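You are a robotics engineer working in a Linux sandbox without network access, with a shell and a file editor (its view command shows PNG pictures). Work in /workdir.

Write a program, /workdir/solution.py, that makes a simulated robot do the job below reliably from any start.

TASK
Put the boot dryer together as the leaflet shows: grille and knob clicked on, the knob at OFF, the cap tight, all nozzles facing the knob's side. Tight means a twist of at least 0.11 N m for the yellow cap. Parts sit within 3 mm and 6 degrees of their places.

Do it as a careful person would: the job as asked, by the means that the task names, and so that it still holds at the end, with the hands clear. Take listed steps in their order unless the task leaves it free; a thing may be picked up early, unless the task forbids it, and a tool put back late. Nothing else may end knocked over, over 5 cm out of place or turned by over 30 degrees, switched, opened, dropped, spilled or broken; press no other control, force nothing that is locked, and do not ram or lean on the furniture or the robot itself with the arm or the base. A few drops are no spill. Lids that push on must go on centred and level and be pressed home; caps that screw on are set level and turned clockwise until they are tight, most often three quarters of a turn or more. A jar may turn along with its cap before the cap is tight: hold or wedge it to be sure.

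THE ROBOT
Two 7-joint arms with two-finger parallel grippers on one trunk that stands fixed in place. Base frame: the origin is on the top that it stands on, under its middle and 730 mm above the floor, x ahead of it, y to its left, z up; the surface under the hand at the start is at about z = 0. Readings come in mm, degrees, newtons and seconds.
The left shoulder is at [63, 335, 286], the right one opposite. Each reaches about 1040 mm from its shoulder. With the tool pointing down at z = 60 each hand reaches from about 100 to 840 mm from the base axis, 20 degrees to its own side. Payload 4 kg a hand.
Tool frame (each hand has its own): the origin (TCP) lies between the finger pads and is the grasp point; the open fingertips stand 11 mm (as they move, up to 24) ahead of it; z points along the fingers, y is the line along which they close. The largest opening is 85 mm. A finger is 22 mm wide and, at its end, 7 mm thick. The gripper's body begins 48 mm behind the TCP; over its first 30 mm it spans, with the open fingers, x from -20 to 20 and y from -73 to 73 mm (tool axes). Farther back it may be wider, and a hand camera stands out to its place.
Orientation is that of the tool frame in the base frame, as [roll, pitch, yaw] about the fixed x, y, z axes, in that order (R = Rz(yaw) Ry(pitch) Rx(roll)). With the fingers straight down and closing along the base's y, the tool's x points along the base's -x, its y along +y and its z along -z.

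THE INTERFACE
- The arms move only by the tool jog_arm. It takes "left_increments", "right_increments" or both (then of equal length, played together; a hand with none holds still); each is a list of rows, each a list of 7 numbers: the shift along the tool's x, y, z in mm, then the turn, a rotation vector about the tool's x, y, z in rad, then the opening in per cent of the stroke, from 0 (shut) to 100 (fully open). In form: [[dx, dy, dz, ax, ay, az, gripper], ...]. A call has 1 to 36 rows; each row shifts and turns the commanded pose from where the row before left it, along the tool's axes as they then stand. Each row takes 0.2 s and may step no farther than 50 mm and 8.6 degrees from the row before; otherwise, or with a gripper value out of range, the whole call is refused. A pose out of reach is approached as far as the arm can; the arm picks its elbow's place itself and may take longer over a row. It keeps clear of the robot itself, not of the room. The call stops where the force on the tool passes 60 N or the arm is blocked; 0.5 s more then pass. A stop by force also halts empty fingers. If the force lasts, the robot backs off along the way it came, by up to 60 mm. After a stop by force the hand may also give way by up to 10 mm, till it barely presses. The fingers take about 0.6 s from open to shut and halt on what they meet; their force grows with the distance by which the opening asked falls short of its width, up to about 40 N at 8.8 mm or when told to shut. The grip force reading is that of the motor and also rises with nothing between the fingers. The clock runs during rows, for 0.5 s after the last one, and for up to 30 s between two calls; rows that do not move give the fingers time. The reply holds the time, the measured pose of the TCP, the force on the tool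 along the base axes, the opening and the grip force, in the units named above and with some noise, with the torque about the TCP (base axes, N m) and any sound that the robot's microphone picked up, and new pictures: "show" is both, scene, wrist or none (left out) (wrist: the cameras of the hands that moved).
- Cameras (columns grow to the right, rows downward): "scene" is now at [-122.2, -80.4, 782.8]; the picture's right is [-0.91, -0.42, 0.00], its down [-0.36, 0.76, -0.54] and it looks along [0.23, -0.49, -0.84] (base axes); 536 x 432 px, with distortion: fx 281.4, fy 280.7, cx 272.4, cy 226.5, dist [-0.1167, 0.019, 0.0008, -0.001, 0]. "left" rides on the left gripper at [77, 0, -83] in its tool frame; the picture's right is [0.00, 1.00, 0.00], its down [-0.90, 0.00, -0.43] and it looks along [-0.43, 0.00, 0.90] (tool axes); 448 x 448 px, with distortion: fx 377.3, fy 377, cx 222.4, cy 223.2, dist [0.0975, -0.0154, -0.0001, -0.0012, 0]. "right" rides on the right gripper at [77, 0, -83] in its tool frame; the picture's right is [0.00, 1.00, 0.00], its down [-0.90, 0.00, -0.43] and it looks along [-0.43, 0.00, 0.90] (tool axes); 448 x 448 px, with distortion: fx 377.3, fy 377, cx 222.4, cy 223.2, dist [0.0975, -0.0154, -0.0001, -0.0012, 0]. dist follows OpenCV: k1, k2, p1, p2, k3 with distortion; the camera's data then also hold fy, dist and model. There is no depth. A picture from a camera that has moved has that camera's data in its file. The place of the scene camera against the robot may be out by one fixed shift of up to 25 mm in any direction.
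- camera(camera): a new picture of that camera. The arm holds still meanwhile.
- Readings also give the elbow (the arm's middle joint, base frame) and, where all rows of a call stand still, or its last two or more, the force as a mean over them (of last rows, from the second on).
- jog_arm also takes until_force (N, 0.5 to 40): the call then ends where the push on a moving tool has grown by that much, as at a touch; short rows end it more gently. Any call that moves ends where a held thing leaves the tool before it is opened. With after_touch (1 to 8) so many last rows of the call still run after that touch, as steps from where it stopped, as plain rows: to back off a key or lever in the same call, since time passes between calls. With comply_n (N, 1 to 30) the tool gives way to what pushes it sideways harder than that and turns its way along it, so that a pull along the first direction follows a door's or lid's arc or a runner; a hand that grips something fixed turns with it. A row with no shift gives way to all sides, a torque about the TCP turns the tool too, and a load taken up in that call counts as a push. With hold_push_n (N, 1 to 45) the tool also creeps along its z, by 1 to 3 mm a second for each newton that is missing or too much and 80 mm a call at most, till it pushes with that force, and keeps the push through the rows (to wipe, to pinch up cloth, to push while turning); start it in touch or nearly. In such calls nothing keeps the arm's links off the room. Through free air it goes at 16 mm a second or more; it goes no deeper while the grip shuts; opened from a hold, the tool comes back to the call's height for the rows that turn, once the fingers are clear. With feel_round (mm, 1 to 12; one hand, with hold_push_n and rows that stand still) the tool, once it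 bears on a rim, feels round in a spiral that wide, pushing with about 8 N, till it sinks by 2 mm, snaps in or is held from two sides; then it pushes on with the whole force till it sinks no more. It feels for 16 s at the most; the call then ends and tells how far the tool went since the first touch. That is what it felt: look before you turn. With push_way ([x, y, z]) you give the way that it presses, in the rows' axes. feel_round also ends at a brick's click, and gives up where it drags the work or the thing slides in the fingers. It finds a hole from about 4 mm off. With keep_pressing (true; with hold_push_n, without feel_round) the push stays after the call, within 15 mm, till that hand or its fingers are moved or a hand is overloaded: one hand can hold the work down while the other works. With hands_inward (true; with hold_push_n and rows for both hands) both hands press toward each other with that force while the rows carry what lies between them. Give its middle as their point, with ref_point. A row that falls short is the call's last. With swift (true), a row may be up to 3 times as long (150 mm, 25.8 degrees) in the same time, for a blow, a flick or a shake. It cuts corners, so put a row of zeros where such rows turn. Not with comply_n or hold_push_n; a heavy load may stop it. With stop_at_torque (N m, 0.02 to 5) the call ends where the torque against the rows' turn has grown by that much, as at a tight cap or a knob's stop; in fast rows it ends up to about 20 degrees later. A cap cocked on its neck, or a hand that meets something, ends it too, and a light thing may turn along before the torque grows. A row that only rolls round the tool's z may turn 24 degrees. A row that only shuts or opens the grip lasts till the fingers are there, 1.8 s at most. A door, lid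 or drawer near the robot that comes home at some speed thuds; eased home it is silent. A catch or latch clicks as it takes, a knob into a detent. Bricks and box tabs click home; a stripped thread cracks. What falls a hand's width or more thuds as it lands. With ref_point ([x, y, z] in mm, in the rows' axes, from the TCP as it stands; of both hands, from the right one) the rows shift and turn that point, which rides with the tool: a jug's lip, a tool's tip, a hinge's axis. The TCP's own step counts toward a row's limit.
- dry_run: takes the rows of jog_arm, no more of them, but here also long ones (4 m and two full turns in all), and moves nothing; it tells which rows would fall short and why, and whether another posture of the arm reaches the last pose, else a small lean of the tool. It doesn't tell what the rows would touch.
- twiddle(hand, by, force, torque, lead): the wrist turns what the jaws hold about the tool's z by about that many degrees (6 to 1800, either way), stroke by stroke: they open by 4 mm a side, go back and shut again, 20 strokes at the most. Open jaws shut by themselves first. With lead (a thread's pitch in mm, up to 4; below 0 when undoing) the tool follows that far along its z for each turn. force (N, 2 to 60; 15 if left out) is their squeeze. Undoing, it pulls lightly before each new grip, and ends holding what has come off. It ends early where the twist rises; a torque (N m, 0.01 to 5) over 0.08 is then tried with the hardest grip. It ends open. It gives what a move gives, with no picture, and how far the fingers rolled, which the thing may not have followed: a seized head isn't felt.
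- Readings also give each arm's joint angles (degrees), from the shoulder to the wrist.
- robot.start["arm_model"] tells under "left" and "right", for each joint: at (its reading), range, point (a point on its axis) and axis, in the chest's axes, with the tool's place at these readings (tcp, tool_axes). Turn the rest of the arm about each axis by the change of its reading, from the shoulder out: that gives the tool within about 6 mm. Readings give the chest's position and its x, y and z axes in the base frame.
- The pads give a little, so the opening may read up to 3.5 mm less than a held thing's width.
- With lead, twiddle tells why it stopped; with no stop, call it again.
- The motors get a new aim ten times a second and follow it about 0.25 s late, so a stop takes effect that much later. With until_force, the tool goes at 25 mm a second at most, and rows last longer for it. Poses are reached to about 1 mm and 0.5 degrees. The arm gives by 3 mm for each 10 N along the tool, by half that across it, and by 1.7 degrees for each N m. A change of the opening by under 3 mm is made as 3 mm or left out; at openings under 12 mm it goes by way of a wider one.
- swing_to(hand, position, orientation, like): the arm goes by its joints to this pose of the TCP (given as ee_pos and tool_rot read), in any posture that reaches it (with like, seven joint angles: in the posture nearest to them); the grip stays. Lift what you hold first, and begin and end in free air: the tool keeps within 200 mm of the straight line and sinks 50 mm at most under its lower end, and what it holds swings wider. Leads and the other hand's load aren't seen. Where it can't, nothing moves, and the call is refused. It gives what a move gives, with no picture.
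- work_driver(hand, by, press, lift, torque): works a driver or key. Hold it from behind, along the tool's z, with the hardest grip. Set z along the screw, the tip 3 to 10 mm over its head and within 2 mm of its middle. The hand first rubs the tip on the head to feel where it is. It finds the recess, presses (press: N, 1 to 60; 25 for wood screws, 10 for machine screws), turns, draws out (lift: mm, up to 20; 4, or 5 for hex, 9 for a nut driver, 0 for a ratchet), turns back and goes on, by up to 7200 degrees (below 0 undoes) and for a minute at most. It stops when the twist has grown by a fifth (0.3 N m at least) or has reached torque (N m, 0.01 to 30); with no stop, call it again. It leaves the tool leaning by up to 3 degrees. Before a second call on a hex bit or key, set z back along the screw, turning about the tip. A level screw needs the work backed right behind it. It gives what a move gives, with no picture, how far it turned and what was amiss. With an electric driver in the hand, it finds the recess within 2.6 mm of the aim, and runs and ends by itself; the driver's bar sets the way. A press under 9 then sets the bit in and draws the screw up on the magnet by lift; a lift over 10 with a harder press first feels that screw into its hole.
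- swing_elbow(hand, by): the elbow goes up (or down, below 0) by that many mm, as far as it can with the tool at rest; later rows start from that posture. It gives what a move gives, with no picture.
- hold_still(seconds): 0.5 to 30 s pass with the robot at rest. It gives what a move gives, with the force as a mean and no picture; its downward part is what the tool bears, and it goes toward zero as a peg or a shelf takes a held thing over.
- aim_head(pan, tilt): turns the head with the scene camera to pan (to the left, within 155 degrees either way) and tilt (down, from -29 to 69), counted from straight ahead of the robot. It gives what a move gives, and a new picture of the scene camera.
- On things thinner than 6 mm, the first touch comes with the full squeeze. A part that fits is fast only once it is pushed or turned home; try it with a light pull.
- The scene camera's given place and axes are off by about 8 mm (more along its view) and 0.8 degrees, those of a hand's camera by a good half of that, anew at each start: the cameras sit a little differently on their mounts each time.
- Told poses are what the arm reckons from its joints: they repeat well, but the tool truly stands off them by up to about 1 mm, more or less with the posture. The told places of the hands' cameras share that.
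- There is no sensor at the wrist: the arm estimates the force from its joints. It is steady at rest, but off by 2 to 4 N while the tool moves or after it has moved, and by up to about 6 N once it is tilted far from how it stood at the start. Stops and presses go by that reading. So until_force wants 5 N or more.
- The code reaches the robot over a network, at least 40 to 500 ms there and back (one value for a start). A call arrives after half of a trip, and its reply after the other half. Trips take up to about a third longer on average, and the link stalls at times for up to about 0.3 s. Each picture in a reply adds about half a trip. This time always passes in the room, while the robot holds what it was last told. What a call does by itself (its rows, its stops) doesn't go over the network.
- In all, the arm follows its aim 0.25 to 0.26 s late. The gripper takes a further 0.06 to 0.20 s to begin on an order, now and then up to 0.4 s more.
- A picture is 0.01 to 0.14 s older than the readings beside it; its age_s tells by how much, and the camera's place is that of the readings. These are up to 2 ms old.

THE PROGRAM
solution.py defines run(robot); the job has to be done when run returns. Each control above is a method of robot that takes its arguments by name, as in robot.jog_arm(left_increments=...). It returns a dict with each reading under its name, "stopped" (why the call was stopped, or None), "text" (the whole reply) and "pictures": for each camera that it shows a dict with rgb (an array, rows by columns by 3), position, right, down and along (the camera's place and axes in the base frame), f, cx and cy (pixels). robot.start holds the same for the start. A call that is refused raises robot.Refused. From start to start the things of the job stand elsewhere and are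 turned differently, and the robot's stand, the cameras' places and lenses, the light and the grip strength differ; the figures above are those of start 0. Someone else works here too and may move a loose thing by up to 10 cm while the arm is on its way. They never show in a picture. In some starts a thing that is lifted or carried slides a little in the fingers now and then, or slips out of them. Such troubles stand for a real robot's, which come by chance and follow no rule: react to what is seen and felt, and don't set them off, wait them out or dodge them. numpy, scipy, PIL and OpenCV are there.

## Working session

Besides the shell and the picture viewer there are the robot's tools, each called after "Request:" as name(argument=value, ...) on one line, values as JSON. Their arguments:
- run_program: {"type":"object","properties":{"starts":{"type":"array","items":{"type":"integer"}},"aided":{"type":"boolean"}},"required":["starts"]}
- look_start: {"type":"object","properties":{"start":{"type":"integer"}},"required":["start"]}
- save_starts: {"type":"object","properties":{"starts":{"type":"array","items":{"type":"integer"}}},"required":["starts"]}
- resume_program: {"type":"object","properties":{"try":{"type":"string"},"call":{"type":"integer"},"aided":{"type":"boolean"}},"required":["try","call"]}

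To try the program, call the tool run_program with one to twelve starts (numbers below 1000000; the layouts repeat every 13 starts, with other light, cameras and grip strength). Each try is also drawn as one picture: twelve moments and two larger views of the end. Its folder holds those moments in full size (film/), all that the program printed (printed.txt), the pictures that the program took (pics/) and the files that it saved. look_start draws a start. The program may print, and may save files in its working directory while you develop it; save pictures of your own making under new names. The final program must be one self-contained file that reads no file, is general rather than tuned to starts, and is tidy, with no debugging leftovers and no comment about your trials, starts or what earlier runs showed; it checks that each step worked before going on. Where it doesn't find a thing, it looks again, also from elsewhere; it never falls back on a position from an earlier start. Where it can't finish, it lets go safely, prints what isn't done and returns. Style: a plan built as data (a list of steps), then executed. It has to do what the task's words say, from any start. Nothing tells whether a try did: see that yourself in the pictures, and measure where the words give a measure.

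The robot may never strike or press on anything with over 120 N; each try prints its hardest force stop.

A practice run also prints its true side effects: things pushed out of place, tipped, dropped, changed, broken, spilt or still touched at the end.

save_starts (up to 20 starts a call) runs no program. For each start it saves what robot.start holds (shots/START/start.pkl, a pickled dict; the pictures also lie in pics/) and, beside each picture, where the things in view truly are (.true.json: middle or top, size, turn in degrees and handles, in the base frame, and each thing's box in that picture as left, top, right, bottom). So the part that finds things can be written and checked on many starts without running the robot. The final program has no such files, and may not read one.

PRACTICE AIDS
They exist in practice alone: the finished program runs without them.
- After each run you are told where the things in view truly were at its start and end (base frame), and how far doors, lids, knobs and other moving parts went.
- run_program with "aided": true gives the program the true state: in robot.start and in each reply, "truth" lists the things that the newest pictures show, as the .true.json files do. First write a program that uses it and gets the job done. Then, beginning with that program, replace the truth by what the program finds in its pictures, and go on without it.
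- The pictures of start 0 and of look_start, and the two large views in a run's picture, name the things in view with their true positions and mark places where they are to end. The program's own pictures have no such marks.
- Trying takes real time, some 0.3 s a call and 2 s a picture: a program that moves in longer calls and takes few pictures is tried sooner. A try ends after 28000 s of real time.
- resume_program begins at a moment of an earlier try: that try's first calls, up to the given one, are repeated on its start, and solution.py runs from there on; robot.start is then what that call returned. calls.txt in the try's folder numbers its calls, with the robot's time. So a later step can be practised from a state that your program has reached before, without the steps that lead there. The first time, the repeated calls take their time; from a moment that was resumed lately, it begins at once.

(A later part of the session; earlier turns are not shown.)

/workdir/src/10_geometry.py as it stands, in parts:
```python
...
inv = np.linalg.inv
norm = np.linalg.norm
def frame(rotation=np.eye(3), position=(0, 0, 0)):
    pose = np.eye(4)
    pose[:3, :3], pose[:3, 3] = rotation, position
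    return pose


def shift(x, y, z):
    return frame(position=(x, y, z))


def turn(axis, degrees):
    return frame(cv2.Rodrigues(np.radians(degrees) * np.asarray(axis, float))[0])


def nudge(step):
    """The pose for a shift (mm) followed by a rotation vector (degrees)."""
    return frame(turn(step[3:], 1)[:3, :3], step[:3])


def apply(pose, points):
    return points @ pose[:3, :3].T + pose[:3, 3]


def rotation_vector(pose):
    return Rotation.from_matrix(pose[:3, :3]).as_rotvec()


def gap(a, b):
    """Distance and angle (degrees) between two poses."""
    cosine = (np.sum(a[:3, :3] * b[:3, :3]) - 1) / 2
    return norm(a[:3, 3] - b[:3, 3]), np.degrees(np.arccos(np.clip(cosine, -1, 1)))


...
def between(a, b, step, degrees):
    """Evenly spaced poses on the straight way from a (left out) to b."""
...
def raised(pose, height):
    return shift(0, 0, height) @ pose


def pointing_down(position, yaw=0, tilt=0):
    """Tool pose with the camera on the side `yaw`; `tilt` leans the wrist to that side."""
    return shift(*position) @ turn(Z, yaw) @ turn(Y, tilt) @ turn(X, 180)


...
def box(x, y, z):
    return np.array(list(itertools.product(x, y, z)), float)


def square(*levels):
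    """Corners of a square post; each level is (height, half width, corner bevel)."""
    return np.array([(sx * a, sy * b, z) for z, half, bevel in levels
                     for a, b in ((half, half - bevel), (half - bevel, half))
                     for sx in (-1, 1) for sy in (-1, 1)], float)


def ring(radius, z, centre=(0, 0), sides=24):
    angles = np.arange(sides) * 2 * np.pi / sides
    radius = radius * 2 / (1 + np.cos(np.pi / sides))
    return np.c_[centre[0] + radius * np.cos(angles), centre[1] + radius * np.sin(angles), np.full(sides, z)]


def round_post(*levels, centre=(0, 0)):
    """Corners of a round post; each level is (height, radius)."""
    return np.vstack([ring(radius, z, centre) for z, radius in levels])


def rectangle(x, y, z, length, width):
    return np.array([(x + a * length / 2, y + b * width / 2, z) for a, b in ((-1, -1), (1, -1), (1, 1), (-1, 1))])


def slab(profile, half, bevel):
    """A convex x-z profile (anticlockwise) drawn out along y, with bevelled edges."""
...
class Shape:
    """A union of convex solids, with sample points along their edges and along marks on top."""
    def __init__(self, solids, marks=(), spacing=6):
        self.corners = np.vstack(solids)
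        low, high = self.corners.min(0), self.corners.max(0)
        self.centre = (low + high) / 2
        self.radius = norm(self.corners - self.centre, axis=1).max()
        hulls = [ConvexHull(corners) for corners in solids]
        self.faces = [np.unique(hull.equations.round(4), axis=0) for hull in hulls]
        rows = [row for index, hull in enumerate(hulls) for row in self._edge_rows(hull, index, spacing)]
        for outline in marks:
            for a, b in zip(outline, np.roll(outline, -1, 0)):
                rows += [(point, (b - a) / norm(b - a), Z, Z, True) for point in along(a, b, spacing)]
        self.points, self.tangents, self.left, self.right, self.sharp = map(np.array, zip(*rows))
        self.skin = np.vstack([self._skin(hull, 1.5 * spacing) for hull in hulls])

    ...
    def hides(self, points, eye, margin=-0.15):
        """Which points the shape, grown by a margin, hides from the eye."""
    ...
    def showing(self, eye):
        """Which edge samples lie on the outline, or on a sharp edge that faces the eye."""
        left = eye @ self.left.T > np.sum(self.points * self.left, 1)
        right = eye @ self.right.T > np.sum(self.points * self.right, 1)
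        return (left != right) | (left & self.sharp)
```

View /workdir/tmp/m.png

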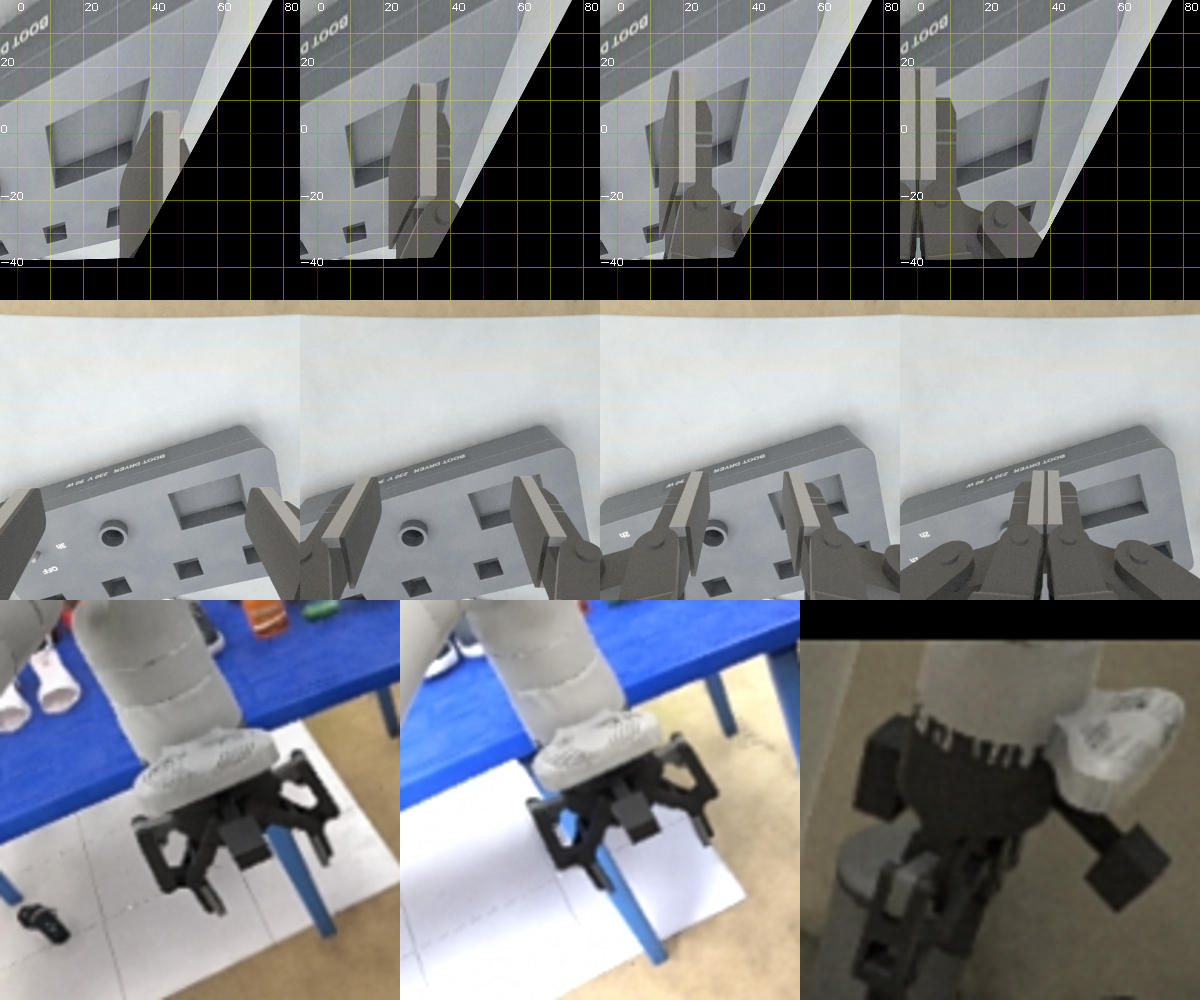

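```bash
cd /workdir; cat > src/20_kit.py <<'EOF'

# ---------------------------------------------------------------- the kit
# A part's frame has its origin in the middle of its foot, z up and x toward the knob's side.

DECK = 64
SPIGOT = 22
DUCT_RISE = 68
SOCKETS = [(-45, y) for y in (-125, -45, 45, 125)]
RECESS, NECK, SHAFT = (38, -90), (38, 15), (38, 105)
SPIGOT_SOLID = square((0, 11.5, 0), (6, 14, 0), (SPIGOT + 2, 14, 0))


@dataclass(eq=False)
class Kind:
    """A sort of part. `holds` lists (point, closing axis, width, cost) where it may be gripped."""
    name: str
    colour: str
    solids: list
    marks: list = field(default_factory=list)
    holds: list = field(default_factory=list)
    symmetry: int = 1

    def __post_init__(self):
        self.shape = Shape(self.solids, self.marks, 5)
        self.rough = Shape(self.solids, self.marks, 14)


HOUSING = Kind(
    "housing", "dark",
    [np.vstack([ring(15, z, (x, y), 16) for x in (-70, 70) for y in (-145, 145) for z in (0, DECK)]),
     round_post((DECK - 2, 15.2), (75.5, 15.2), centre=NECK)],
    [rectangle(x, y, DECK, 29.3, 29.3) for x, y in SOCKETS]
    + [rectangle(*RECESS, DECK, 51, 73.2), ring(11.6, 75.5, NECK, 16)])
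FILTER = Kind("filter", "white", [slab([(-23.5, 0), (23.5, 0), (23.5, 15), (-23.5, 15)], 34.5, 1)], symmetry=2)
GRILLE = Kind(
    "grille", "blue",
    [box((-29, 29), (-40, 40), (6, 9)), box((-24.5, 24.5), (-35.5, 35.5), (0, 7)),
     slab([(-6, 7), (6, 7), (6, 23), (-6, 23)], 21, 1.5)], symmetry=2)
CAPSULE = Kind("capsule", "green", [round_post((0, 9), (2, 11), (40, 11), (42, 9))], symmetry=0)
CAP = Kind("cap", "yellow", [round_post((0, 19.3), (25, 19.3))], symmetry=0)
KNOB = Kind("knob", "white", [round_post((0, 16.7), (17.5, 16.7))], [rectangle(-9.5, 0, 18, 15, 3)])
DUCT = Kind("duct", "grey", [square((SPIGOT, 17.3, 2), (90, 17.3, 2)), SPIGOT_SOLID],
            [rectangle(0, 0, 90, 29.3, 29.3)], symmetry=4)
SHOE = Kind("shoe nozzle", "blue",
            [slab([(-17, SPIGOT), (17, SPIGOT), (17, 106), (5, 106), (-17, 50)], 17, 2), SPIGOT_SOLID])
BOOT = Kind("boot nozzle", "orange",
            [slab([(-17, SPIGOT), (17, SPIGOT), (17, 66), (-17, 66)], 17, 2),
             slab([(-17, 58), (17, 58), (63, 84), (55, 101), (-2, 88), (-17, 70)], 17, 2), SPIGOT_SOLID])


# ---------------------------------------------------------------- the gripper

def fingertip(width):
    """How far the fingertips stand ahead of the TCP at an opening."""
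    return 57 * np.sqrt(1 - ((width / 2 - 5) / 57) ** 2) - 32.8


GRIPPERS = {}


def gripper(width):
    """The hand with its fingers, camera and wrist as a shape in the tool frame."""
    width = round(width)
    if width not in GRIPPERS:
        inner, tip = width / 2, fingertip(width)
        finger = [box((-11, 11), (inner, inner + 6), (tip - 38, tip)),
                  box((-11, 11), (inner + 1, inner + 12), (tip - 40, tip - 12)),
                  np.array([(x, y, z) for x in (-19, 19) for y, z in (
                      (inner + 1, tip - 41), (inner + 15, tip - 37), (inner + 31, tip - 50),
                      (min(inner + 42, 73), -75), (10, -75))])]
        GRIPPERS[width] = Shape(
            finger + [corners * (1, -1, 1) for corners in finger]
            + [box((-20, 20), (-36, 36), (-85, -50)), round_post((-85, 38), (-140, 47), (-340, 47)),
               box((35, 102), (-16, 16), (-125, -84)), box((30, 85), (-48, 48), (-185, -135))], spacing=7)
    return GRIPPERS[width]

EOF
cat > src/30_camera.py <<'EOF'

# ---------------------------------------------------------------- pictures

class View:
    """A picture of the hand camera, with the tool's pose and opening at that moment."""

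    def __init__(self, picture, tool, width, mount):
        self.lens, self.tool, self.width = picture, tool, width
        self.rgb = picture["rgb"]
        self.size = np.array(self.rgb.shape[1::-1])
        self.image = np.sqrt(self.rgb.astype(np.float32) + 4)
        axes = Rotation.from_matrix(np.c_[picture["right"], picture["down"], picture["along"]]).as_matrix()
        self.told = frame(axes, picture["position"])
        self.maps = {}
        self.remount(mount)

    def remount(self, mount):
        """Applies the camera's measured offset from its told place."""
        self.pose = self.told @ mount
        self.eye = self.pose[:3, 3]
        blind = np.zeros(self.rgb.shape[:2], np.uint8)
        for corners in gripper(self.width).solids[:6]:
            outline = self.project(apply(self.tool, corners)).round().astype(np.int32)
            cv2.fillConvexPoly(blind, cv2.convexHull(outline), 1)
        blind[[0, -1]] = blind[:, [0, -1]] = 1
        self.blind = cv2.dilate(blind, np.ones((7, 7), np.uint8)) > 0

    def project(self, points):
        local = (points - self.eye) @ self.pose[:3, :3]
        depth = np.maximum(local[..., 2], 1)
        x, y = local[..., 0] / depth, local[..., 1] / depth
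        k1, k2, p1, p2, k3 = self.lens["dist"]
        r = np.minimum(x * x + y * y, 2)
        gain = 1 + r * (k1 + r * (k2 + r * k3))
        u = self.lens["f"] * (x * gain + 2 * p1 * x * y + p2 * (r + 2 * x * x)) + self.lens["cx"]
        v = self.lens["fy"] * (y * gain + p1 * (r + 2 * y * y) + 2 * p2 * x * y) + self.lens["cy"]
        return np.stack([u, v], -1)

    def cells(self, pixels):
        """Row and column indices of pixels; those outside fall on the blind border."""
        index = np.clip(pixels + 0.5, 0, self.size - 1).astype(int)
        return index[..., 1], index[..., 0]

    def clear(self, points, obstacles=()):
        """Which points are in the picture, and behind neither the fingers nor an obstacle."""
        seen = ~self.blind[self.cells(self.project(points))]
        for shape, pose in obstacles:
            back = inv(pose)
            seen[seen] = ~shape.hides(apply(back, points[seen]), apply(back, self.eye), 1.0)
        return seen

    def nearest_edges(self, pixels, directions, reach):
        """Signed distance to the best edge across each direction, and that edge's strength."""
        normals = np.c_[-directions[:, 1], directions[:, 0]]
        steps = np.arange(-reach - 2, reach + 2.01, 0.5)
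        grid = (pixels[:, None, None] + steps[:, None, None] * normals[:, None, None]
                + np.array([-1.5, 0, 1.5])[:, None] * directions[:, None, None])
        grid = grid.astype(np.float32).reshape(len(pixels), -1, 2)
        profile = cv2.remap(self.image, grid, None, cv2.INTER_LINEAR, borderMode=cv2.BORDER_REPLICATE)
        profile = profile.reshape(len(pixels), len(steps), 3, 3).mean(2)
        slope = 2 * norm(gaussian_filter1d(profile, 1.3, axis=1, order=1), axis=2)
        middle, offsets = slope[:, 1:-1], steps[1:-1]
        peaks = (middle >= slope[:, :-2]) & (middle > slope[:, 2:]) & (np.abs(offsets) <= reach)
        merit = peaks * middle / (middle + 0.5) * np.exp(-(offsets / reach) ** 2)
        best, rows = merit.argmax(1) + 1, np.arange(len(pixels))
        before, top, after = (slope[rows, best + k] for k in (-1, 0, 1))
        fine = 0.25 * (before - after) / np.minimum(before - 2 * top + after, -1e-9)
        found = merit.max(1) > 0
        return np.where(found, steps[best] + fine, reach), found * np.clip((top - 0.12) / 0.25, 0, 1)

    def match(self, shape, pose, reach, obstacles=()):
        """Visible edge points of a shape, with the pixel gradient, miss and strength of each."""
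        eye = apply(inv(pose), self.eye)
        index = np.flatnonzero(shape.showing(eye))
        index = index[~shape.hides(shape.points[index], eye)]
        index = index[self.clear(apply(pose, shape.points[index]), obstacles)]
        points = apply(pose, shape.points[index])
        if not len(points):
            return points, points, np.zeros(0), np.zeros(0)
        pixels = self.project(points)
        slopes = self.project(points[:, None] + np.eye(3)) - pixels[:, None]
        directions = np.einsum("nk,nkp->np", shape.tangents[index] @ pose[:3, :3].T, slopes)
        directions /= norm(directions, axis=1, keepdims=True) + 1e-9
        gradient = slopes[..., 1] * directions[:, :1] - slopes[..., 0] * directions[:, 1:]
        return (points, gradient, *self.nearest_edges(pixels, directions, reach))


def leverage(points, gradient, axes):
    """Pixels by which edge points move per mm and degree of a nudge in the frame `axes`."""
    torque = np.cross(points - axes[:3, 3], gradient)
    return np.c_[gradient @ axes[:3, :3], np.radians(torque) @ axes[:3, :3]]


def robust_step(jacobian, miss, strength, slack, travelled, reach):
    """Least squares step that discounts outliers; `slack` is the prior spread of each unknown."""
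    step, stiffness = np.zeros(len(slack)), 0.3 / np.maximum(slack, 1e-4) ** 2
    for scale in np.geomspace(reach, 0.25 * reach, 5):
        weighted = jacobian.T * strength / (1 + ((miss - jacobian @ step) / scale) ** 2) ** 2
        step = np.linalg.solve(weighted @ jacobian + np.diag(stiffness), weighted @ miss - stiffness * travelled)
    return step


def support(shape, pose, views, obstacles=()):
    """The share of a shape's visible edge points that lie on edges in the pictures, and their number."""
    matches = [view.match(shape, pose, 2, obstacles) for view in views]
    hits = np.concatenate([strength * np.exp(-(miss / 1.3) ** 2) for _, _, miss, strength in matches])
    return hits.sum() / max(len(hits), 12), len(hits)


def fit(shape, pose, views, slack, axes=None, reaches=(6, 4, 3, 2), obstacles=()):
    """Moves a shape onto the edges in the pictures, within `slack` along and about `axes`."""
    axes = shift(*apply(pose, shape.centre)) if axes is None else axes
    travelled, start = np.zeros(6), inv(axes) @ pose
    for reach in reaches:
        points, gradient, miss, strength = map(
            np.concatenate, zip(*(view.match(shape, pose, reach, obstacles) for view in views)))
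        jacobian = leverage(points, gradient, axes @ shift(*travelled[:3]))
        travelled = travelled + robust_step(jacobian, miss, strength, np.array(slack, float), travelled, reach)
        pose = axes @ nudge(travelled) @ start
    return pose


def calibrate(views, housing, mount):
    """Fits the camera's offset on the hand and the housing's pose together."""
    slack = np.array([8, 8, 12, 1, 1, 1, 30, 30, 1, 0, 0, 10.0])
    for reach in (10, 8, 6, 4, 3, 2, 2):
        rows = []
        for view in views:
            points, gradient, miss, strength = view.match(HOUSING.shape, housing, reach)
            rows.append((np.c_[-leverage(points, gradient, view.pose), leverage(points, gradient, housing)],
                         miss, strength))
        travelled = np.r_[mount[:3, 3], np.degrees(rotation_vector(mount)), 0, 0, housing[2, 3], 0, 0, 0]
        step = robust_step(*map(np.concatenate, zip(*rows)), slack, travelled, reach)
        mount, housing = mount @ nudge(step[:6]), housing @ nudge(step[6:])
        for view in views:
            view.remount(mount)
    return housing, mount

EOF
sed -i 's/        self.corners = np.vstack(solids)/        self.solids, self.corners = solids, np.vstack(solids)/' src/10_geometry.py
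cat > src/50_arm.py <<'EOF'

# ---------------------------------------------------------------- the arm

class Arm:
    """Kinematics of one arm, from the model in the start readings."""

    def __init__(self, start, side):
        model = start["arm_model"][side]
        chest = frame(np.array(start["chest axes"]).T, start["chest position"])
        self.rest = np.array(model["at"])
        self.low, self.high = np.array(model["range"]).T
        self.joints = apply(chest, np.array(model["point"]))
        self.axes = np.array(model["axis"]) @ chest[:3, :3].T
        self.axes /= norm(self.axes, axis=1, keepdims=True)
        self.tool = chest @ frame(Rotation.from_matrix(np.array(model["tool_axes"]).T).as_matrix(), model["tcp"])
        self.shoulder = np.r_[self.joints[0, :2], self.joints[1, 2]]
        self.upper = norm(self.joints[3] - self.joints[1])
        self.fore = norm(self.joints[5] - self.joints[3])
        self.hand = norm(self.tool[:3, 3] - self.joints[5])

    def forward(self, angles):
        """The tool's pose, the joints' places and their axes at these joint angles."""
        turns = Rotation.from_rotvec(self.axes * np.radians(angles - self.rest)[:, None]).as_matrix()
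        rotation, offset, joints, axes = np.eye(3), np.zeros(3), np.empty((7, 3)), np.empty((7, 3))
        for i in range(7):
            joints[i], axes[i] = rotation @ self.joints[i] + offset, rotation @ self.axes[i]
            rotation = rotation @ turns[i]
            offset = joints[i] - rotation @ self.joints[i]
        return frame(rotation, offset) @ self.tool, joints, axes

    def track(self, angles, pose, moving=np.ones(7), rounds=4):
        """Joint angles for a pose by least motion, as the robot picks them; None if out of reach."""
        for _ in range(rounds + 1):
            tool, joints, axes = self.forward(angles)
            error = np.r_[(pose[:3, 3] - tool[:3, 3]) / 1000, tool[:3, :3] @ rotation_vector(inv(tool) @ pose)]
            if norm(error) < 1e-3:
                return angles
            jacobian = np.r_[np.cross(axes, tool[:3, 3] - joints).T / 1000, axes.T] * moving
            step = np.degrees(jacobian.T @ np.linalg.solve(jacobian @ jacobian.T + 1e-5 * np.eye(6), error))
            angles = angles + step * min(1, 25 / np.abs(step).max())
        return None

    def room(self, angles):
        """Degrees left to the nearest joint limit; a nearly straight elbow counts as a limit."""
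        return min((angles - self.low).min(), (self.high - angles).min(), angles[3] - 10)

    def posture(self, pose, swivel=0):
        """Elbow-up joint angles of the right arm for a pose, or None."""
        wrist = pose[:3, 3] - self.hand * pose[:3, 2] - self.shoulder
        span = norm(wrist)
        cosine = (span ** 2 - self.upper ** 2 - self.fore ** 2) / (2 * self.upper * self.fore)
        if not -0.85 < cosine < 0.995:
            return None
        bend = np.arccos(cosine)
        heading = np.degrees(np.arctan2(wrist[1], wrist[0]))
        lean = np.arccos(wrist[2] / span) - np.arctan2(self.fore * np.sin(bend), self.upper + self.fore * cosine)
        local = turn(Y, -np.degrees(lean + bend)) @ turn(Z, -heading) @ pose @ turn(Z, 180)
        sideways = np.degrees(np.arctan2(local[1, 2], local[0, 2]))
        pitch = np.degrees(np.arccos(np.clip(local[2, 2], -1, 1)))
        roll = turn(Y, -pitch) @ turn(Z, -sideways) @ local
        seed = np.array([heading, np.degrees(lean), 0, np.degrees(bend), -sideways, pitch,
                         -np.degrees(np.arctan2(roll[1, 0], roll[0, 0]))])
        seed[[0, 2]] += swivel * np.array([np.cos(lean), 1])
        angles = self.track(seed, pose, np.array([1, 1, 0, 1, 1, 1, 1]), 12)
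        return None if angles is None else (angles + 180) % 360 - 180

    def follow(self, angles, poses):
        """Joint angles along a path of poses, or None where a joint would run out."""
        trail, least = [], min(2.0, self.room(angles) - 0.5)
        for pose in poses:
            angles = self.track(angles, pose)
            if angles is None or self.room(angles) < least:
                return None
            trail.append(angles)
        return trail


class Hand:
    """Sends one hand's moves to the robot and keeps its latest readings."""

    def __init__(self, robot, side):
        self.robot, self.side = robot, side
        self.arm = Arm(robot.start, side)
        self.opening = 85.0
        self.mount = np.eye(4)
        self.read(robot.start)

    def read(self, reply):
        self.reply = reply
        rotation = Rotation.from_euler("xyz", reply[self.side + "_tool_rot"], degrees=True).as_matrix()
        self.pose = frame(rotation, reply[self.side + "_ee_pos"])
        self.angles = np.array(reply[self.side + "_joint angles"], float)
        self.width = reply[self.side + "_gripper_width"]
        self.force = np.array(reply[self.side + "_ft_force"], float)
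        return reply["stopped"]

    def call(self, control, **arguments):
        return self.read(getattr(self.robot, control)(**arguments))

    def jog(self, poses, **options):
        """Moves through poses, one a row; returns why the robot stopped, or None."""
        steps = [inv(a) @ b for a, b in zip([self.pose] + poses, poses)]
        rows = [[*map(float, step[:3, 3]), *map(float, rotation_vector(step)), float(self.opening / 0.85)]
                for step in steps]
        for first in range(0, len(rows), 36):
            stopped = self.call("jog_arm", **{self.side + "_increments": rows[first:first + 36]}, **options)
            if stopped:
                return stopped
        return None

    def go(self, pose, step=35, degrees=7, **options):
        return self.jog(between(self.pose, pose, step, degrees), **options)

    def settle(self, pose, tolerance=0.4):
        """Goes to a pose close by and trims off what the arm falls short."""
        for _ in range(3):
            distance, swing = gap(self.pose, pose)
            if distance < tolerance and swing < 0.3:
                break
            stopped = self.jog(between(self.pose, pose, 10, 4) + [pose])
            if stopped:
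                return stopped
        return None

    def grip(self, opening):
        self.opening = float(np.clip(opening, 0, 85))
        self.jog([self.pose] * 2)

    def swing(self, pose, angles):
        orientation = Rotation.from_matrix(pose[:3, :3]).as_euler("xyz", degrees=True)
        return self.call("swing_to", hand=self.side, position=pose[:3, 3].tolist(),
                         orientation=orientation.tolist(), like=angles.tolist())

    def look(self):
        self.jog([self.pose], show="wrist")
        return View(self.reply["pictures"][self.side], self.pose, self.width, self.mount)

EOF
cat > dev/rec.py <<'EOF'


# ---- development wrapper (not part of the final program)
_plain_run = run
class _Rec:
    def __init__(s, robot):
        s._r=robot; s.start=robot.start; s.Refused=robot.Refused; s.log=[]
    def __getattr__(s, name):
        f=getattr(s._r,name)
        def g(**kw):
            try: r=f(**kw)
            except s.Refused as e:
                s.log.append((name,kw,str(e))); print('   #%d REFUSED'%len(s.log),name,e); raise
            s.log.append((name,kw,r))
            if r.get('stopped') or r.get('sound') or name in('twiddle',):
                extra=[l for l in r['text'].split('\n') if not l.startswith(('left_','right_','chest','head','time','pictures','truth'))]
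                print('   #%d t=%.0f'%(len(s.log),r.get('time',0)),name,' | '.join(extra)[:260])
            return r
        return g
def run(robot):
    import pickle,time
    rec=_Rec(robot); t=time.process_time()
    try: _plain_run(rec)
    finally:
        pickle.dump((robot.start,rec.log),open('rec.pkl','wb'))
        print('calls',len(rec.log),'cpu %.0f'%(time.process_time()-t))
EOF
cat > dev/lib.py <<'EOF'
import glob,pickle,sys,os
_src=''.join(open(f).read() for f in sorted(glob.glob('/workdir/src/*.py')))
open('/workdir/tmp/_all.py','w').write(_src)
exec(compile(_src,'/workdir/tmp/_all.py','exec'))
np.set_printoptions(precision=2,suppress=True,linewidth=200)
def load(f): return pickle.load(open(f,'rb'))
def tool_of(r,h='right'): return frame(Rotation.from_euler('xyz',r[h+'_tool_rot'],degrees=True).as_matrix(),r[h+'_ee_pos'])
def view_of(r,mount=np.eye(4)): return View(r['pictures']['right'],tool_of(r),r['right_gripper_width'],mount)
def vec(T): return np.r_[T[:3,3],np.degrees(rotation_vector(T))]
def save(f,im): cv2.imwrite(f,np.ascontiguousarray(im[...,::-1]))
def draw(v,items,sc=1,obst=()):
    im=cv2.resize(v.rgb,None,fx=sc,fy=sc,interpolation=cv2.INTER_CUBIC)
    for shape,pose in items:
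        pts,_,miss,st=v.match(shape,pose,2,obst)
        for p,m,s in zip(v.project(pts) if len(pts) else [],miss,st):
            q=(p+.5)*sc-.5; cv2.circle(im,(int(round(q[0])),int(round(q[1]))),1,(0,255,0) if abs(m)<1 and s>.5 else (255,0,0),-1)
    return im
def sheet(ims,cols,f='/workdir/tmp/m.png'):
    ims=list(ims)+[np.zeros_like(ims[0])]*(-len(ims)%cols)
    save(f,np.vstack([np.hstack(ims[i:i+cols]) for i in range(0,len(ims),cols)]))
EOF
cat > tmp/t.py <<'EOF'
import sys,time; sys.path.insert(0,'dev')
t=time.time()
from lib import *
print(time.time()-t,[(k.name,len(k.shape.points),len(k.rough.points),len(k.shape.skin)) for k in(HOUSING,FILTER,GRILLE,CAPSULE,CAP,KNOB,DUCT,SHOE,BOOT)])
t=time.time();g=gripper(50);print(time.time()-t,len(g.skin),[fingertip(w) for w in(85,60,47,34,0)])
A=Arm(load('shots/0/start.pkl'),'right')
for p,y,tl in(([300,-700,350],0,0),([279,-250,344],0,-20),([231,-24,200],60,40),([175,-236,90],-5,30),([387,-856,35],-83,0),([365,-846,200],10,35)):
    t=time.time(); print(A.posture(pointing_down(p,y,tl)),A.posture(pointing_down(p,y,tl),30),time.time()-t)
def old(r,n,m):
    d=load(f'runs/{r}_start0/{n}.pkl'); return View(d['pic'],tool_of(d['reading']),d['reading']['right_gripper_width'],m)
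V=[old('005',n,np.eye(4)) for n in('h_all','h_0','h_1','h_2','h_o1','h_o2','h_sock')]+[old('007','ov_1',np.eye(4))]
H=shift(219,-591,0)@turn(Z,19)
H,m=calibrate([V[0],V[1],V[7]],H,np.eye(4)); print(vec(H),vec(m))
for v in V:v.remount(m)
t=time.time();H,m=calibrate(V,H,m); print(vec(H),vec(m),support(HOUSING.shape,H,V),time.time()-t)
np.save('tmp/mount0.npy',m)
ims=[]
def tr(kind,pose,names,slack=(5,5,5,0,0,5)):
    vs=[old(*n.split('/'),m) for n in names]
    p=fit(kind.shape,pose,vs,slack); print(kind.name,vec(p),[round(support(kind.shape,p,[v])[0],2) for v in vs])
    for v in vs:
        c=v.project(apply(p,kind.shape.centre)); h=int(kind.shape.radius*377/norm(apply(p,kind.shape.centre)-v.eye)*1.1)
        sc=260/(2*h); im=draw(v,[(kind.shape,p)],sc); ims.append(cv2.getRectSubPix(im,(260,260),tuple((c*sc).tolist())))
P=lambda x,y,z,a:shift(x,y,z)@turn(Z,a-90)
tr(GRILLE,P(387,-856,0,97),['007/grille_a','007/grille_b','007/filter_b'])
tr(FILTER,P(367,-995,0,99),['007/filter_a','007/filter_b'])
tr(CAPSULE,P(409,-394,0,0),['005/caps_a','007/ov_2'])
tr(CAP,P(286,-351,0,0),['005/cap_a','005/cap_b'])
tr(KNOB,P(293,-214,0,169),['005/knob_a','005/knob_b'])
tr(DUCT,P(286,-860,6,88),['007/duct_a','007/duct_b'])
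tr(SHOE,P(187,-100,6,85),['007/noz_a','007/noz_b','005/noz_c'])
tr(BOOT,P(191,-306,6,85)@shift(-23,0,0),['007/noz_c','005/noz_b'])
sheet(ims,6)
EOF
python3 tmp/t.py
```

```text
0.963972806930542 [('housing', 894, 370, 3146), ('filter', 224, 96, 210), ('grille', 244, 102, 351), ('capsule', 336, 216, 154), ('cap', 168, 96, 170), ('knob', 152, 76, 114), ('duct', 256, 96, 288), ('shoe nozzle', 318, 134, 307), ('boot nozzle', 378, 170, 460)]
0.1606752872467041 1886 [np.float64(10.127264063762553), np.float64(18.424993899462798), np.float64(21.114283821636732), np.float64(22.92252686302013), np.float64(23.98027826631356)]
[-57.2   17.7    0.    77.29  -0.    85.01  57.22] [-36.57  18.56  30.    78.1   -9.19  85.75  65.97] 0.0016376972198486328
[ 34.75 -24.44   0.   120.68  12.17  67.57 -37.78] [111.71 -37.6   30.   121.47  37.74  90.78 -85.92] 0.0014336109161376953
[60.4  41.79  0.   79.38 -0.25 98.84 -0.33] [ 76.95  43.91  30.    80.18 -12.12 100.6   15.2 ] 0.001049041748046875
[ 16.39  27.31   0.   136.5  -14.82  45.43  -8.2 ] [ 39.07  29.23  30.   137.3  -27.28  50.9   10.15] 0.001054525375366211
[-58.25  57.32   0.    65.14  -0.    57.54 -24.73] [-44.69  59.52  30.    65.99 -29.33  61.62  -7.02] 0.0011830329895019531
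[-45.41  61.52   0.    34.51  29.1  103.74  57.47] [-37.61  62.47  30.    35.35   5.45 101.03  66.55] 0.0011949539184570312
[ 219.3  -590.81    0.05    0.      0.     19.24] [ 0.96  5.78  9.42 -0.06  0.26  0.13]
[ 219.18 -591.12   -0.74    0.     -0.     19.22] [ 1.2   6.85 10.22  0.07  0.27  0.16] (np.float64(0.8842666587062445), 2061) 0.15663957595825195
grille [ 385.99 -855.45   -0.05   -0.     -0.      6.91] [np.float64(0.77), np.float64(0.69), np.float64(0.65)]
filter [ 366.29 -994.7    -2.05   -0.     -0.      8.99] [np.float64(0.95), np.float64(0.96)]
capsule [ 409.81 -393.73   -0.81    0.     -0.    -93.37] [np.float64(0.83), np.float64(0.93)]
cap [ 286.41 -350.35   -1.19    0.     -0.    -92.2 ] [np.float64(0.85), np.float64(0.82)]
knob [ 293.83 -213.21   -1.2    -0.      0.     77.3 ] [np.float64(0.91), np.float64(0.78)]
duct [ 285.86 -859.69    5.65   -0.     -0.     -2.2 ] [np.float64(0.79), np.float64(0.74)]
shoe nozzle [ 186.95 -100.68    2.79   -0.      0.     -7.02] [np.float64(0.59), np.float64(0.64), np.float64(0.49)]
boot nozzle [ 166.9  -303.53    3.9    -0.      0.     -3.45] [np.float64(0.51), np.float64(0.57)]
```

View /workdir/tmp/m.png

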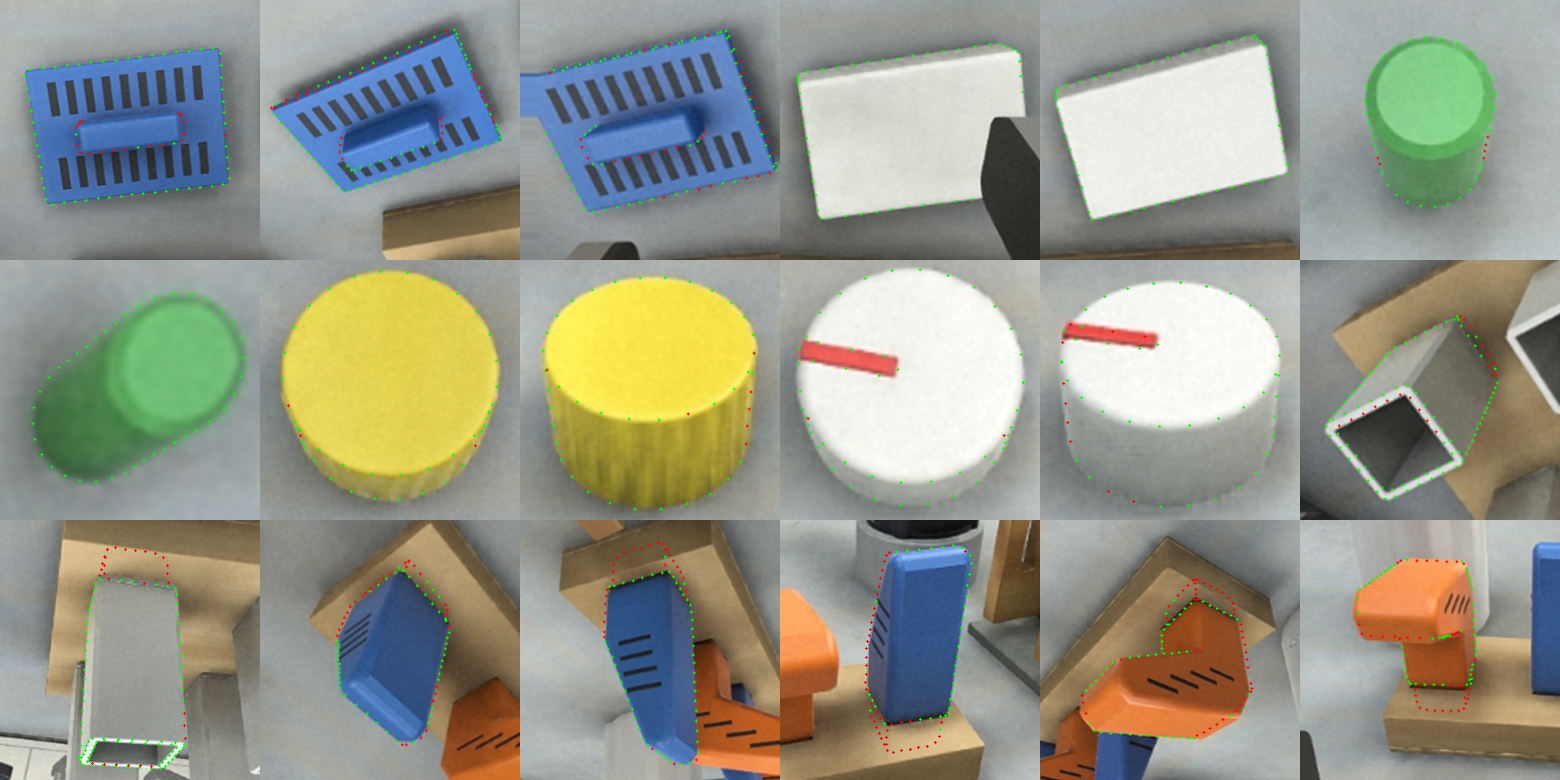

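```bash
cd /workdir
cat > dev/x_common.py <<'EOF'

np.set_printoptions(precision=1,suppress=True,linewidth=200)
NAMES={'fan housing':HOUSING,'white filter':FILTER,'blue grille':GRILLE,'green scent capsule':CAPSULE,'yellow cap':CAP,'timer knob':KNOB,'air duct':DUCT,'blue shoe nozzle':SHOE,'orange boot nozzle':BOOT}
def vec(T): return np.r_[T[:3,3],np.degrees(rotation_vector(T))]
def tthings(r):
    t=r.get('truth') or []; return t['things'] if isinstance(t,dict) else t
def tpose(t):
    k=NAMES[t['name']]; c=t['centre']
    return shift(c[0],c[1],t['foot_top_z'][0])@turn(Z,t['yaw']-90)@shift(-23*(k is BOOT),0,0)
def sw(h,T):
    q=h.arm.posture(T)
    if q is None: print('NO IK',vec(T)); q=h.angles
    h.swing(T,q)
def up(h,z):
    if h.pose[2,3]<z-1: h.go(raised(h.pose,z-h.pose[2,3]))
def park(robot):
    L=Hand(robot,'left'); up(L,380); L.go(shift(470,300,380)@frame(L.pose[:3,:3]),45)
def aim(t,dist,yaw=0,tilt=-20):
    T=pointing_down((0,0,0),yaw,tilt); return shift(*(np.array(t)-apply(T,np.array([77-.431*dist,0,-83+.902*dist]))))@T
def survey(h):
    seen={};V=[]
    up(h,340)
    for y in(-930,-720,-510,-300,-100):
        sw(h,pointing_down((280,y,345),0,-20)); V.append(h.look())
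        for t in tthings(h.reply):
            if t['name'] in NAMES: seen[(t['name'],*t['centre'])]=(NAMES[t['name']],tpose(t))
    H=[p for k,p in seen.values() if k is HOUSING][0]
    C=[V[1],V[2]]
    c=apply(H,np.array([0,0,DECK]))
    for yaw,tilt,d in((-100,-10,330),(40,-20,330),(-20,15,240)):
        sw(h,aim(c,d,yaw,tilt)); C.append(h.look())
    H,h.mount=calibrate(C,H,np.eye(4)); H,h.mount=calibrate(C,H,h.mount)
    print('housing',vec(H),'mount',vec(h.mount)*[1,1,1,10,10,10],support(HOUSING.shape,H,C))
    return H,list(seen.values())
EOF
cat > dev/x1.py <<'EOF'
def run(robot):
    park(robot); h=Hand(robot,'right'); H,seen=survey(h)
    def tell(tag): print(tag,'z %.1f'%h.pose[2,3],'w',h.width,'F',h.force,'T',h.reply['right_wrist_torque'],h.reply.get('sound'))
    def truth(name,v=None):
        print('   truth',[(t['centre'],t['yaw'],t['tilt'],t['foot_top_z']) for t in tthings(h.reply) if NAMES.get(t['name']) is name and abs(t['centre'][1]-H[1,3])<170])
    def pick(kind,G,w,P=None):
        if P is None: P=[p for k,p in seen if k is kind][0]
        T=P@G; up(h,220); sw(h,raised(T,max(90,220-T[2,3]))); h.go(raised(T,100)); v=h.look()
        c=[tpose(t) for t in tthings(h.reply) if NAMES.get(t['name']) is kind]; P2=min(c,key=lambda p:norm(p[:3,3]-P[:3,3]))
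        if norm(P2[:3,3]-P[:3,3])>3: print('MOVED',vec(P),vec(P2)); return pick(kind,G,w,P2)
        P2=fit(kind.shape,P,[v],(3,3,0,0,0,3*(kind.symmetry>0))); print(kind.name,vec(P),vec(P2),support(kind.shape,P2,[v]))
        T=P2@G; h.grip(w); h.go(raised(T,25)); h.settle(T); h.grip(0); tell('gripped'); h.look(); G=inv(P2)@h.pose
        h.go(raised(h.pose,30),5); up(h,220); return G
    def over(T,d):
        sw(h,raised(T,max(220-T[2,3],d))); h.go(raised(T,d)); h.settle(raised(T,d)); h.look(); print('goal z %.1f'%T[2,3])
    def leave(kind,w):
        h.grip(w); h.go(raised(h.pose,100)); h.look(); truth(kind)
    G=pick(FILTER,pointing_down((0,0,30),-90),70); T=H@shift(*RECESS,DECK)@G
    over(T,20); h.go(raised(T,-20),2,until_force=6); tell('touch'); leave(FILTER,60)
    G=pick(GRILLE,pointing_down((0,0,35),-90),35); T=H@shift(*RECESS,DECK)@G
    over(T,15); h.go(raised(T,-20),1.5,until_force=6); tell('touch')
    for i in range(7):
        h.go(raised(h.pose,-1.5*(i+1)),1.5,until_force=40); tell('push')
        if h.force[2]>32: break
    h.go(raised(h.pose,3),1.5); tell('back'); h.go(raised(h.pose,2),1); tell('pull')
    leave(GRILLE,35)
    G=pick(CAPSULE,pointing_down((0,0,50),0)if 0 else inv(frame([p for k,p in seen if k is CAPSULE][0][:3,:3]))@pointing_down((0,0,52),0),50); G=frame(pointing_down((0,0,0))[:3,:3],(0,0,52)); T=H@shift(*NECK,76)@G
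    over(T,15); h.go(raised(T,-50),2,until_force=6); tell('touch'); leave(CAPSULE,50)
    G=pick(CAP,inv(frame([p for k,p in seen if k is CAP][0][:3,:3]))@pointing_down((0,0,30),0),70); G=pointing_down((0,0,30),60); T=H@shift(*NECK,76)@G
    over(T,20); h.go(raised(T,-20),1.5,until_force=6); tell('touch')
    for i in range(10):
        s=h.jog([h.pose@turn(Z,a) for a in(6,12,18,24)],hold_push_n=6,stop_at_torque=0.15); tell('turn %d'%(24*(i+1)))
        if s: break
    h.call('twiddle',hand='right',by=720,torque=0.16,lead=3); tell('twiddled')
    leave(CAP,70)
    G=pick(KNOB,pointing_down((0,0,28),-50),65); T=H@shift(*SHAFT,76)@G
    over(T,15); h.go(raised(T,-20),1,until_force=6); tell('touch')
    for i in range(7):
        h.go(raised(h.pose,-1.5*(i+1)),1.5,until_force=40); tell('push')
        if h.force[2]>32: break
    leave(KNOB,65)
    D=sorted([p for k,p in seen if k is DUCT],key=lambda p:-p[1,3])
    G=pick(DUCT,pointing_down((0,0,86),0),58,D[0]); T=H@shift(*SOCKETS[1],DECK-SPIGOT)@G
    over(T,40); h.go(raised(T,-8),2,until_force=6); tell('touch'); h.go(raised(h.pose,-8),2,until_force=20); tell('push');leave(DUCT,58)
    S=sorted([p for k,p in seen if k is SHOE],key=lambda p:p[1,3])
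    G=pick(SHOE,pointing_down((8,0,88),0,28),58,S[0]); T=H@shift(*SOCKETS[1],DECK-SPIGOT+DUCT_RISE)@G
    up(h,290);over(T,90); h.settle(raised(T,35));h.look(); h.go(raised(T,-8),2,until_force=6); tell('touch'); h.go(raised(h.pose,-8),2,until_force=20); tell('push');leave(SHOE,58)
EOF
cat src/*.py dev/x_common.py dev/x1.py dev/rec.py > solution.py; python3 -c "import ast;ast.parse(open('solution.py').read())"
```

```text
(no output)
```

Request:
run_program(starts=[1], aided=true)

```text
start 1: the program ran to its end; ended at 428 s after 198 calls; force stops 0; side effects: none; picture: runs/010_start1/film.png
truly, at the start (base frame, mm): fan housing middle [212.0, -505.0, 38.0], turned 87.0 degrees; air duct middle [230.0, -875.0, 51.0], turned 95.0 degrees; air duct middle [151.0, -882.0, 51.0], turned 95.0 degrees; air duct middle [224.0, -803.0, 51.0], turned 95.0 degrees; air duct middle [144.0, -810.0, 51.0], turned 95.0 degrees; air duct middle [217.0, -731.0, 51.0], turned 95.0 degrees; air duct middle [137.0, -738.0, 51.0], turned 95.0 degrees; orange boot nozzle middle [208.0, -216.0, 56.0], turned 109.0 degrees; blue shoe nozzle middle [165.0, -159.0, 59.0], turned 109.0 degrees; orange boot nozzle middle [164.0, -88.0, 56.0], turned 109.0 degrees; blue shoe nozzle middle [120.0, -31.0, 59.0], turned 109.0 degrees; green scent capsule middle [420.0, -315.0, 21.0], turned 116.0 degrees; blue grille middle [385.0, -686.0, 12.0], turned 74.0 degrees; yellow cap middle [275.0, -136.0, 13.0], turned 80.0 degrees; timer knob middle [353.0, -100.0, 9.0], turned 129.0 degrees; red side board middle [390.0, 170.0, 43.0], turned 90.0 degrees
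truly, at the end (base frame, mm): fan housing middle [213.0, -505.0, 38.0], turned 87.0 degrees; air duct middle [230.0, -874.0, 51.0], turned 95.0 degrees; air duct middle [151.0, -882.0, 51.0], turned 95.0 degrees; air duct middle [224.0, -803.0, 51.0], turned 95.0 degrees; air duct middle [144.0, -810.0, 51.0], turned 95.0 degrees; air duct middle [165.0, -547.0, 90.0], turned 87.0 degrees; air duct middle [137.0, -738.0, 51.0], turned 95.0 degrees; orange boot nozzle middle [208.0, -216.0, 56.0], turned 109.0 degrees; blue shoe nozzle middle [165.0, -547.0, 168.0], turned 87.0 degrees; orange boot nozzle middle [164.0, -88.0, 56.0], turned 109.0 degrees; blue shoe nozzle middle [120.0, -31.0, 59.0], turned 109.0 degrees; blue grille middle [246.0, -597.0, 76.0], turned 87.0 degrees; yellow cap middle [251.0, -492.0, 78.0], turned 120.0 degrees; timer knob middle [256.0, -402.0, 75.0], turned 82.0 degrees; leaflet middle [-59.0, -711.0, 133.0], turned 90.0 degrees; red side board middle [390.0, 170.0, 43.0], turned 90.0 degrees
opped in row 18 (right hand): the force on the tool changed by as much as was asked; the commanded pose now lies on the row's line, as far along as the tool got
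touch z 104.0 w 33.6 F [-0.1 -1.7 -0.9] T [0.11, -0.04, 0.09] None
push z 104.0 w 33.6 F [-0.6 -1.8  2.3] T [0.15, -0.05, 0.08] None
push z 104.0 w 33.6 F [-2.9 -0.8 12.3] T [0.25, -0.05, 0.07] None
push z 103.2 w 33.6 F [-5.6 -0.7 26.5] T [-0.1, 0.02, 0.19] None
push z 93.2 w 33.3 F [-0.4  1.4 13.4] T [-0.2, -0.25, 0.06] None
push z 90.7 w 33.3 F [-4.   2.8 28.2] T [0.01, 0.14, 0.12] None
push z 88.4 w 33.3 F [-7.4  2.8 35.1] T [0.21, -0.02, 0.06] None
   truth [([256.0, -402.0, 75.0], 82.0, 0, [66.0, 84.0])]
duct [ 217. -731.    6.    0.    0.    5.] [ 216.6 -730.3    6.    -0.    -0.     5. ] (np.float64(0.8520828202897782), 96)
gripped z 92.1 w 34.9 F [ 0.8 -2.   0.1] T [0.05, 0.02, -0.01] None
goal z 128.6
   #167 t=375 jog_arm right joints allow a turn about the tool's z of: [340.0, -220.0] | stopped in row 22 (right hand): the force on the tool changed by as much as was asked; the commanded pose now lies on the row's line, as far along as the tool got
touch z 131.0 w 34.9 F [ 1.  -1.  -0.4] T [-0.04, -0.03, 0.12] None
   #168 t=377 jog_arm right joints allow a turn about the tool's z of: [340.0, -220.0] | stopped in row 4 (right hand): the force on the tool changed by as much as was asked; the commanded pose now lies on the row's line, as far along as the tool got
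push z 131.0 w 34.9 F [ 0.5 -2.   0.9] T [0.1, -0.02, 0.1] None
   truth [([165.0, -547.0, 90.0], 86.0, 0, [45.0, 135.0])]
shoe nozzle [ 165. -159.    6.    0.    0.   19.] [ 164.8 -159.8    6.     0.    -0.    22.6] (np.float64(0.433628666129526), 57)
gripped z 94.0 w 33.6 F [-0.3 -1.6  0.5] T [0.22, -0.08, 0.06] None
goal z 198.5
   #194 t=422 jog_arm right joints allow a turn about the tool's z of: [320.0, -210.0] | stopped in row 18 (right hand): the force on the tool changed by as much as was asked; the commanded pose now lies on the row's line, as far along as the tool got
touch z 202.9 w 33.6 F [ 1.  -1.7 -0.8] T [0.19, 0.01, -0.03] None
   #195 t=424 jog_arm right joints allow a turn about the tool's z of: [320.0, -210.0] | stopped in row 4 (right hand): the force on the tool changed by as much as was asked; the commanded pose now lies on the row's line, as far along as the tool got
push z 202.9 w 33.6 F [-0.6 -0.6  0.5] T [0.13, -0.27, 0.03] None
   truth [([165.0, -547.0, 168.0], 87.0, 0, [115.0, 221.0])]
calls 198 cpu 3
```

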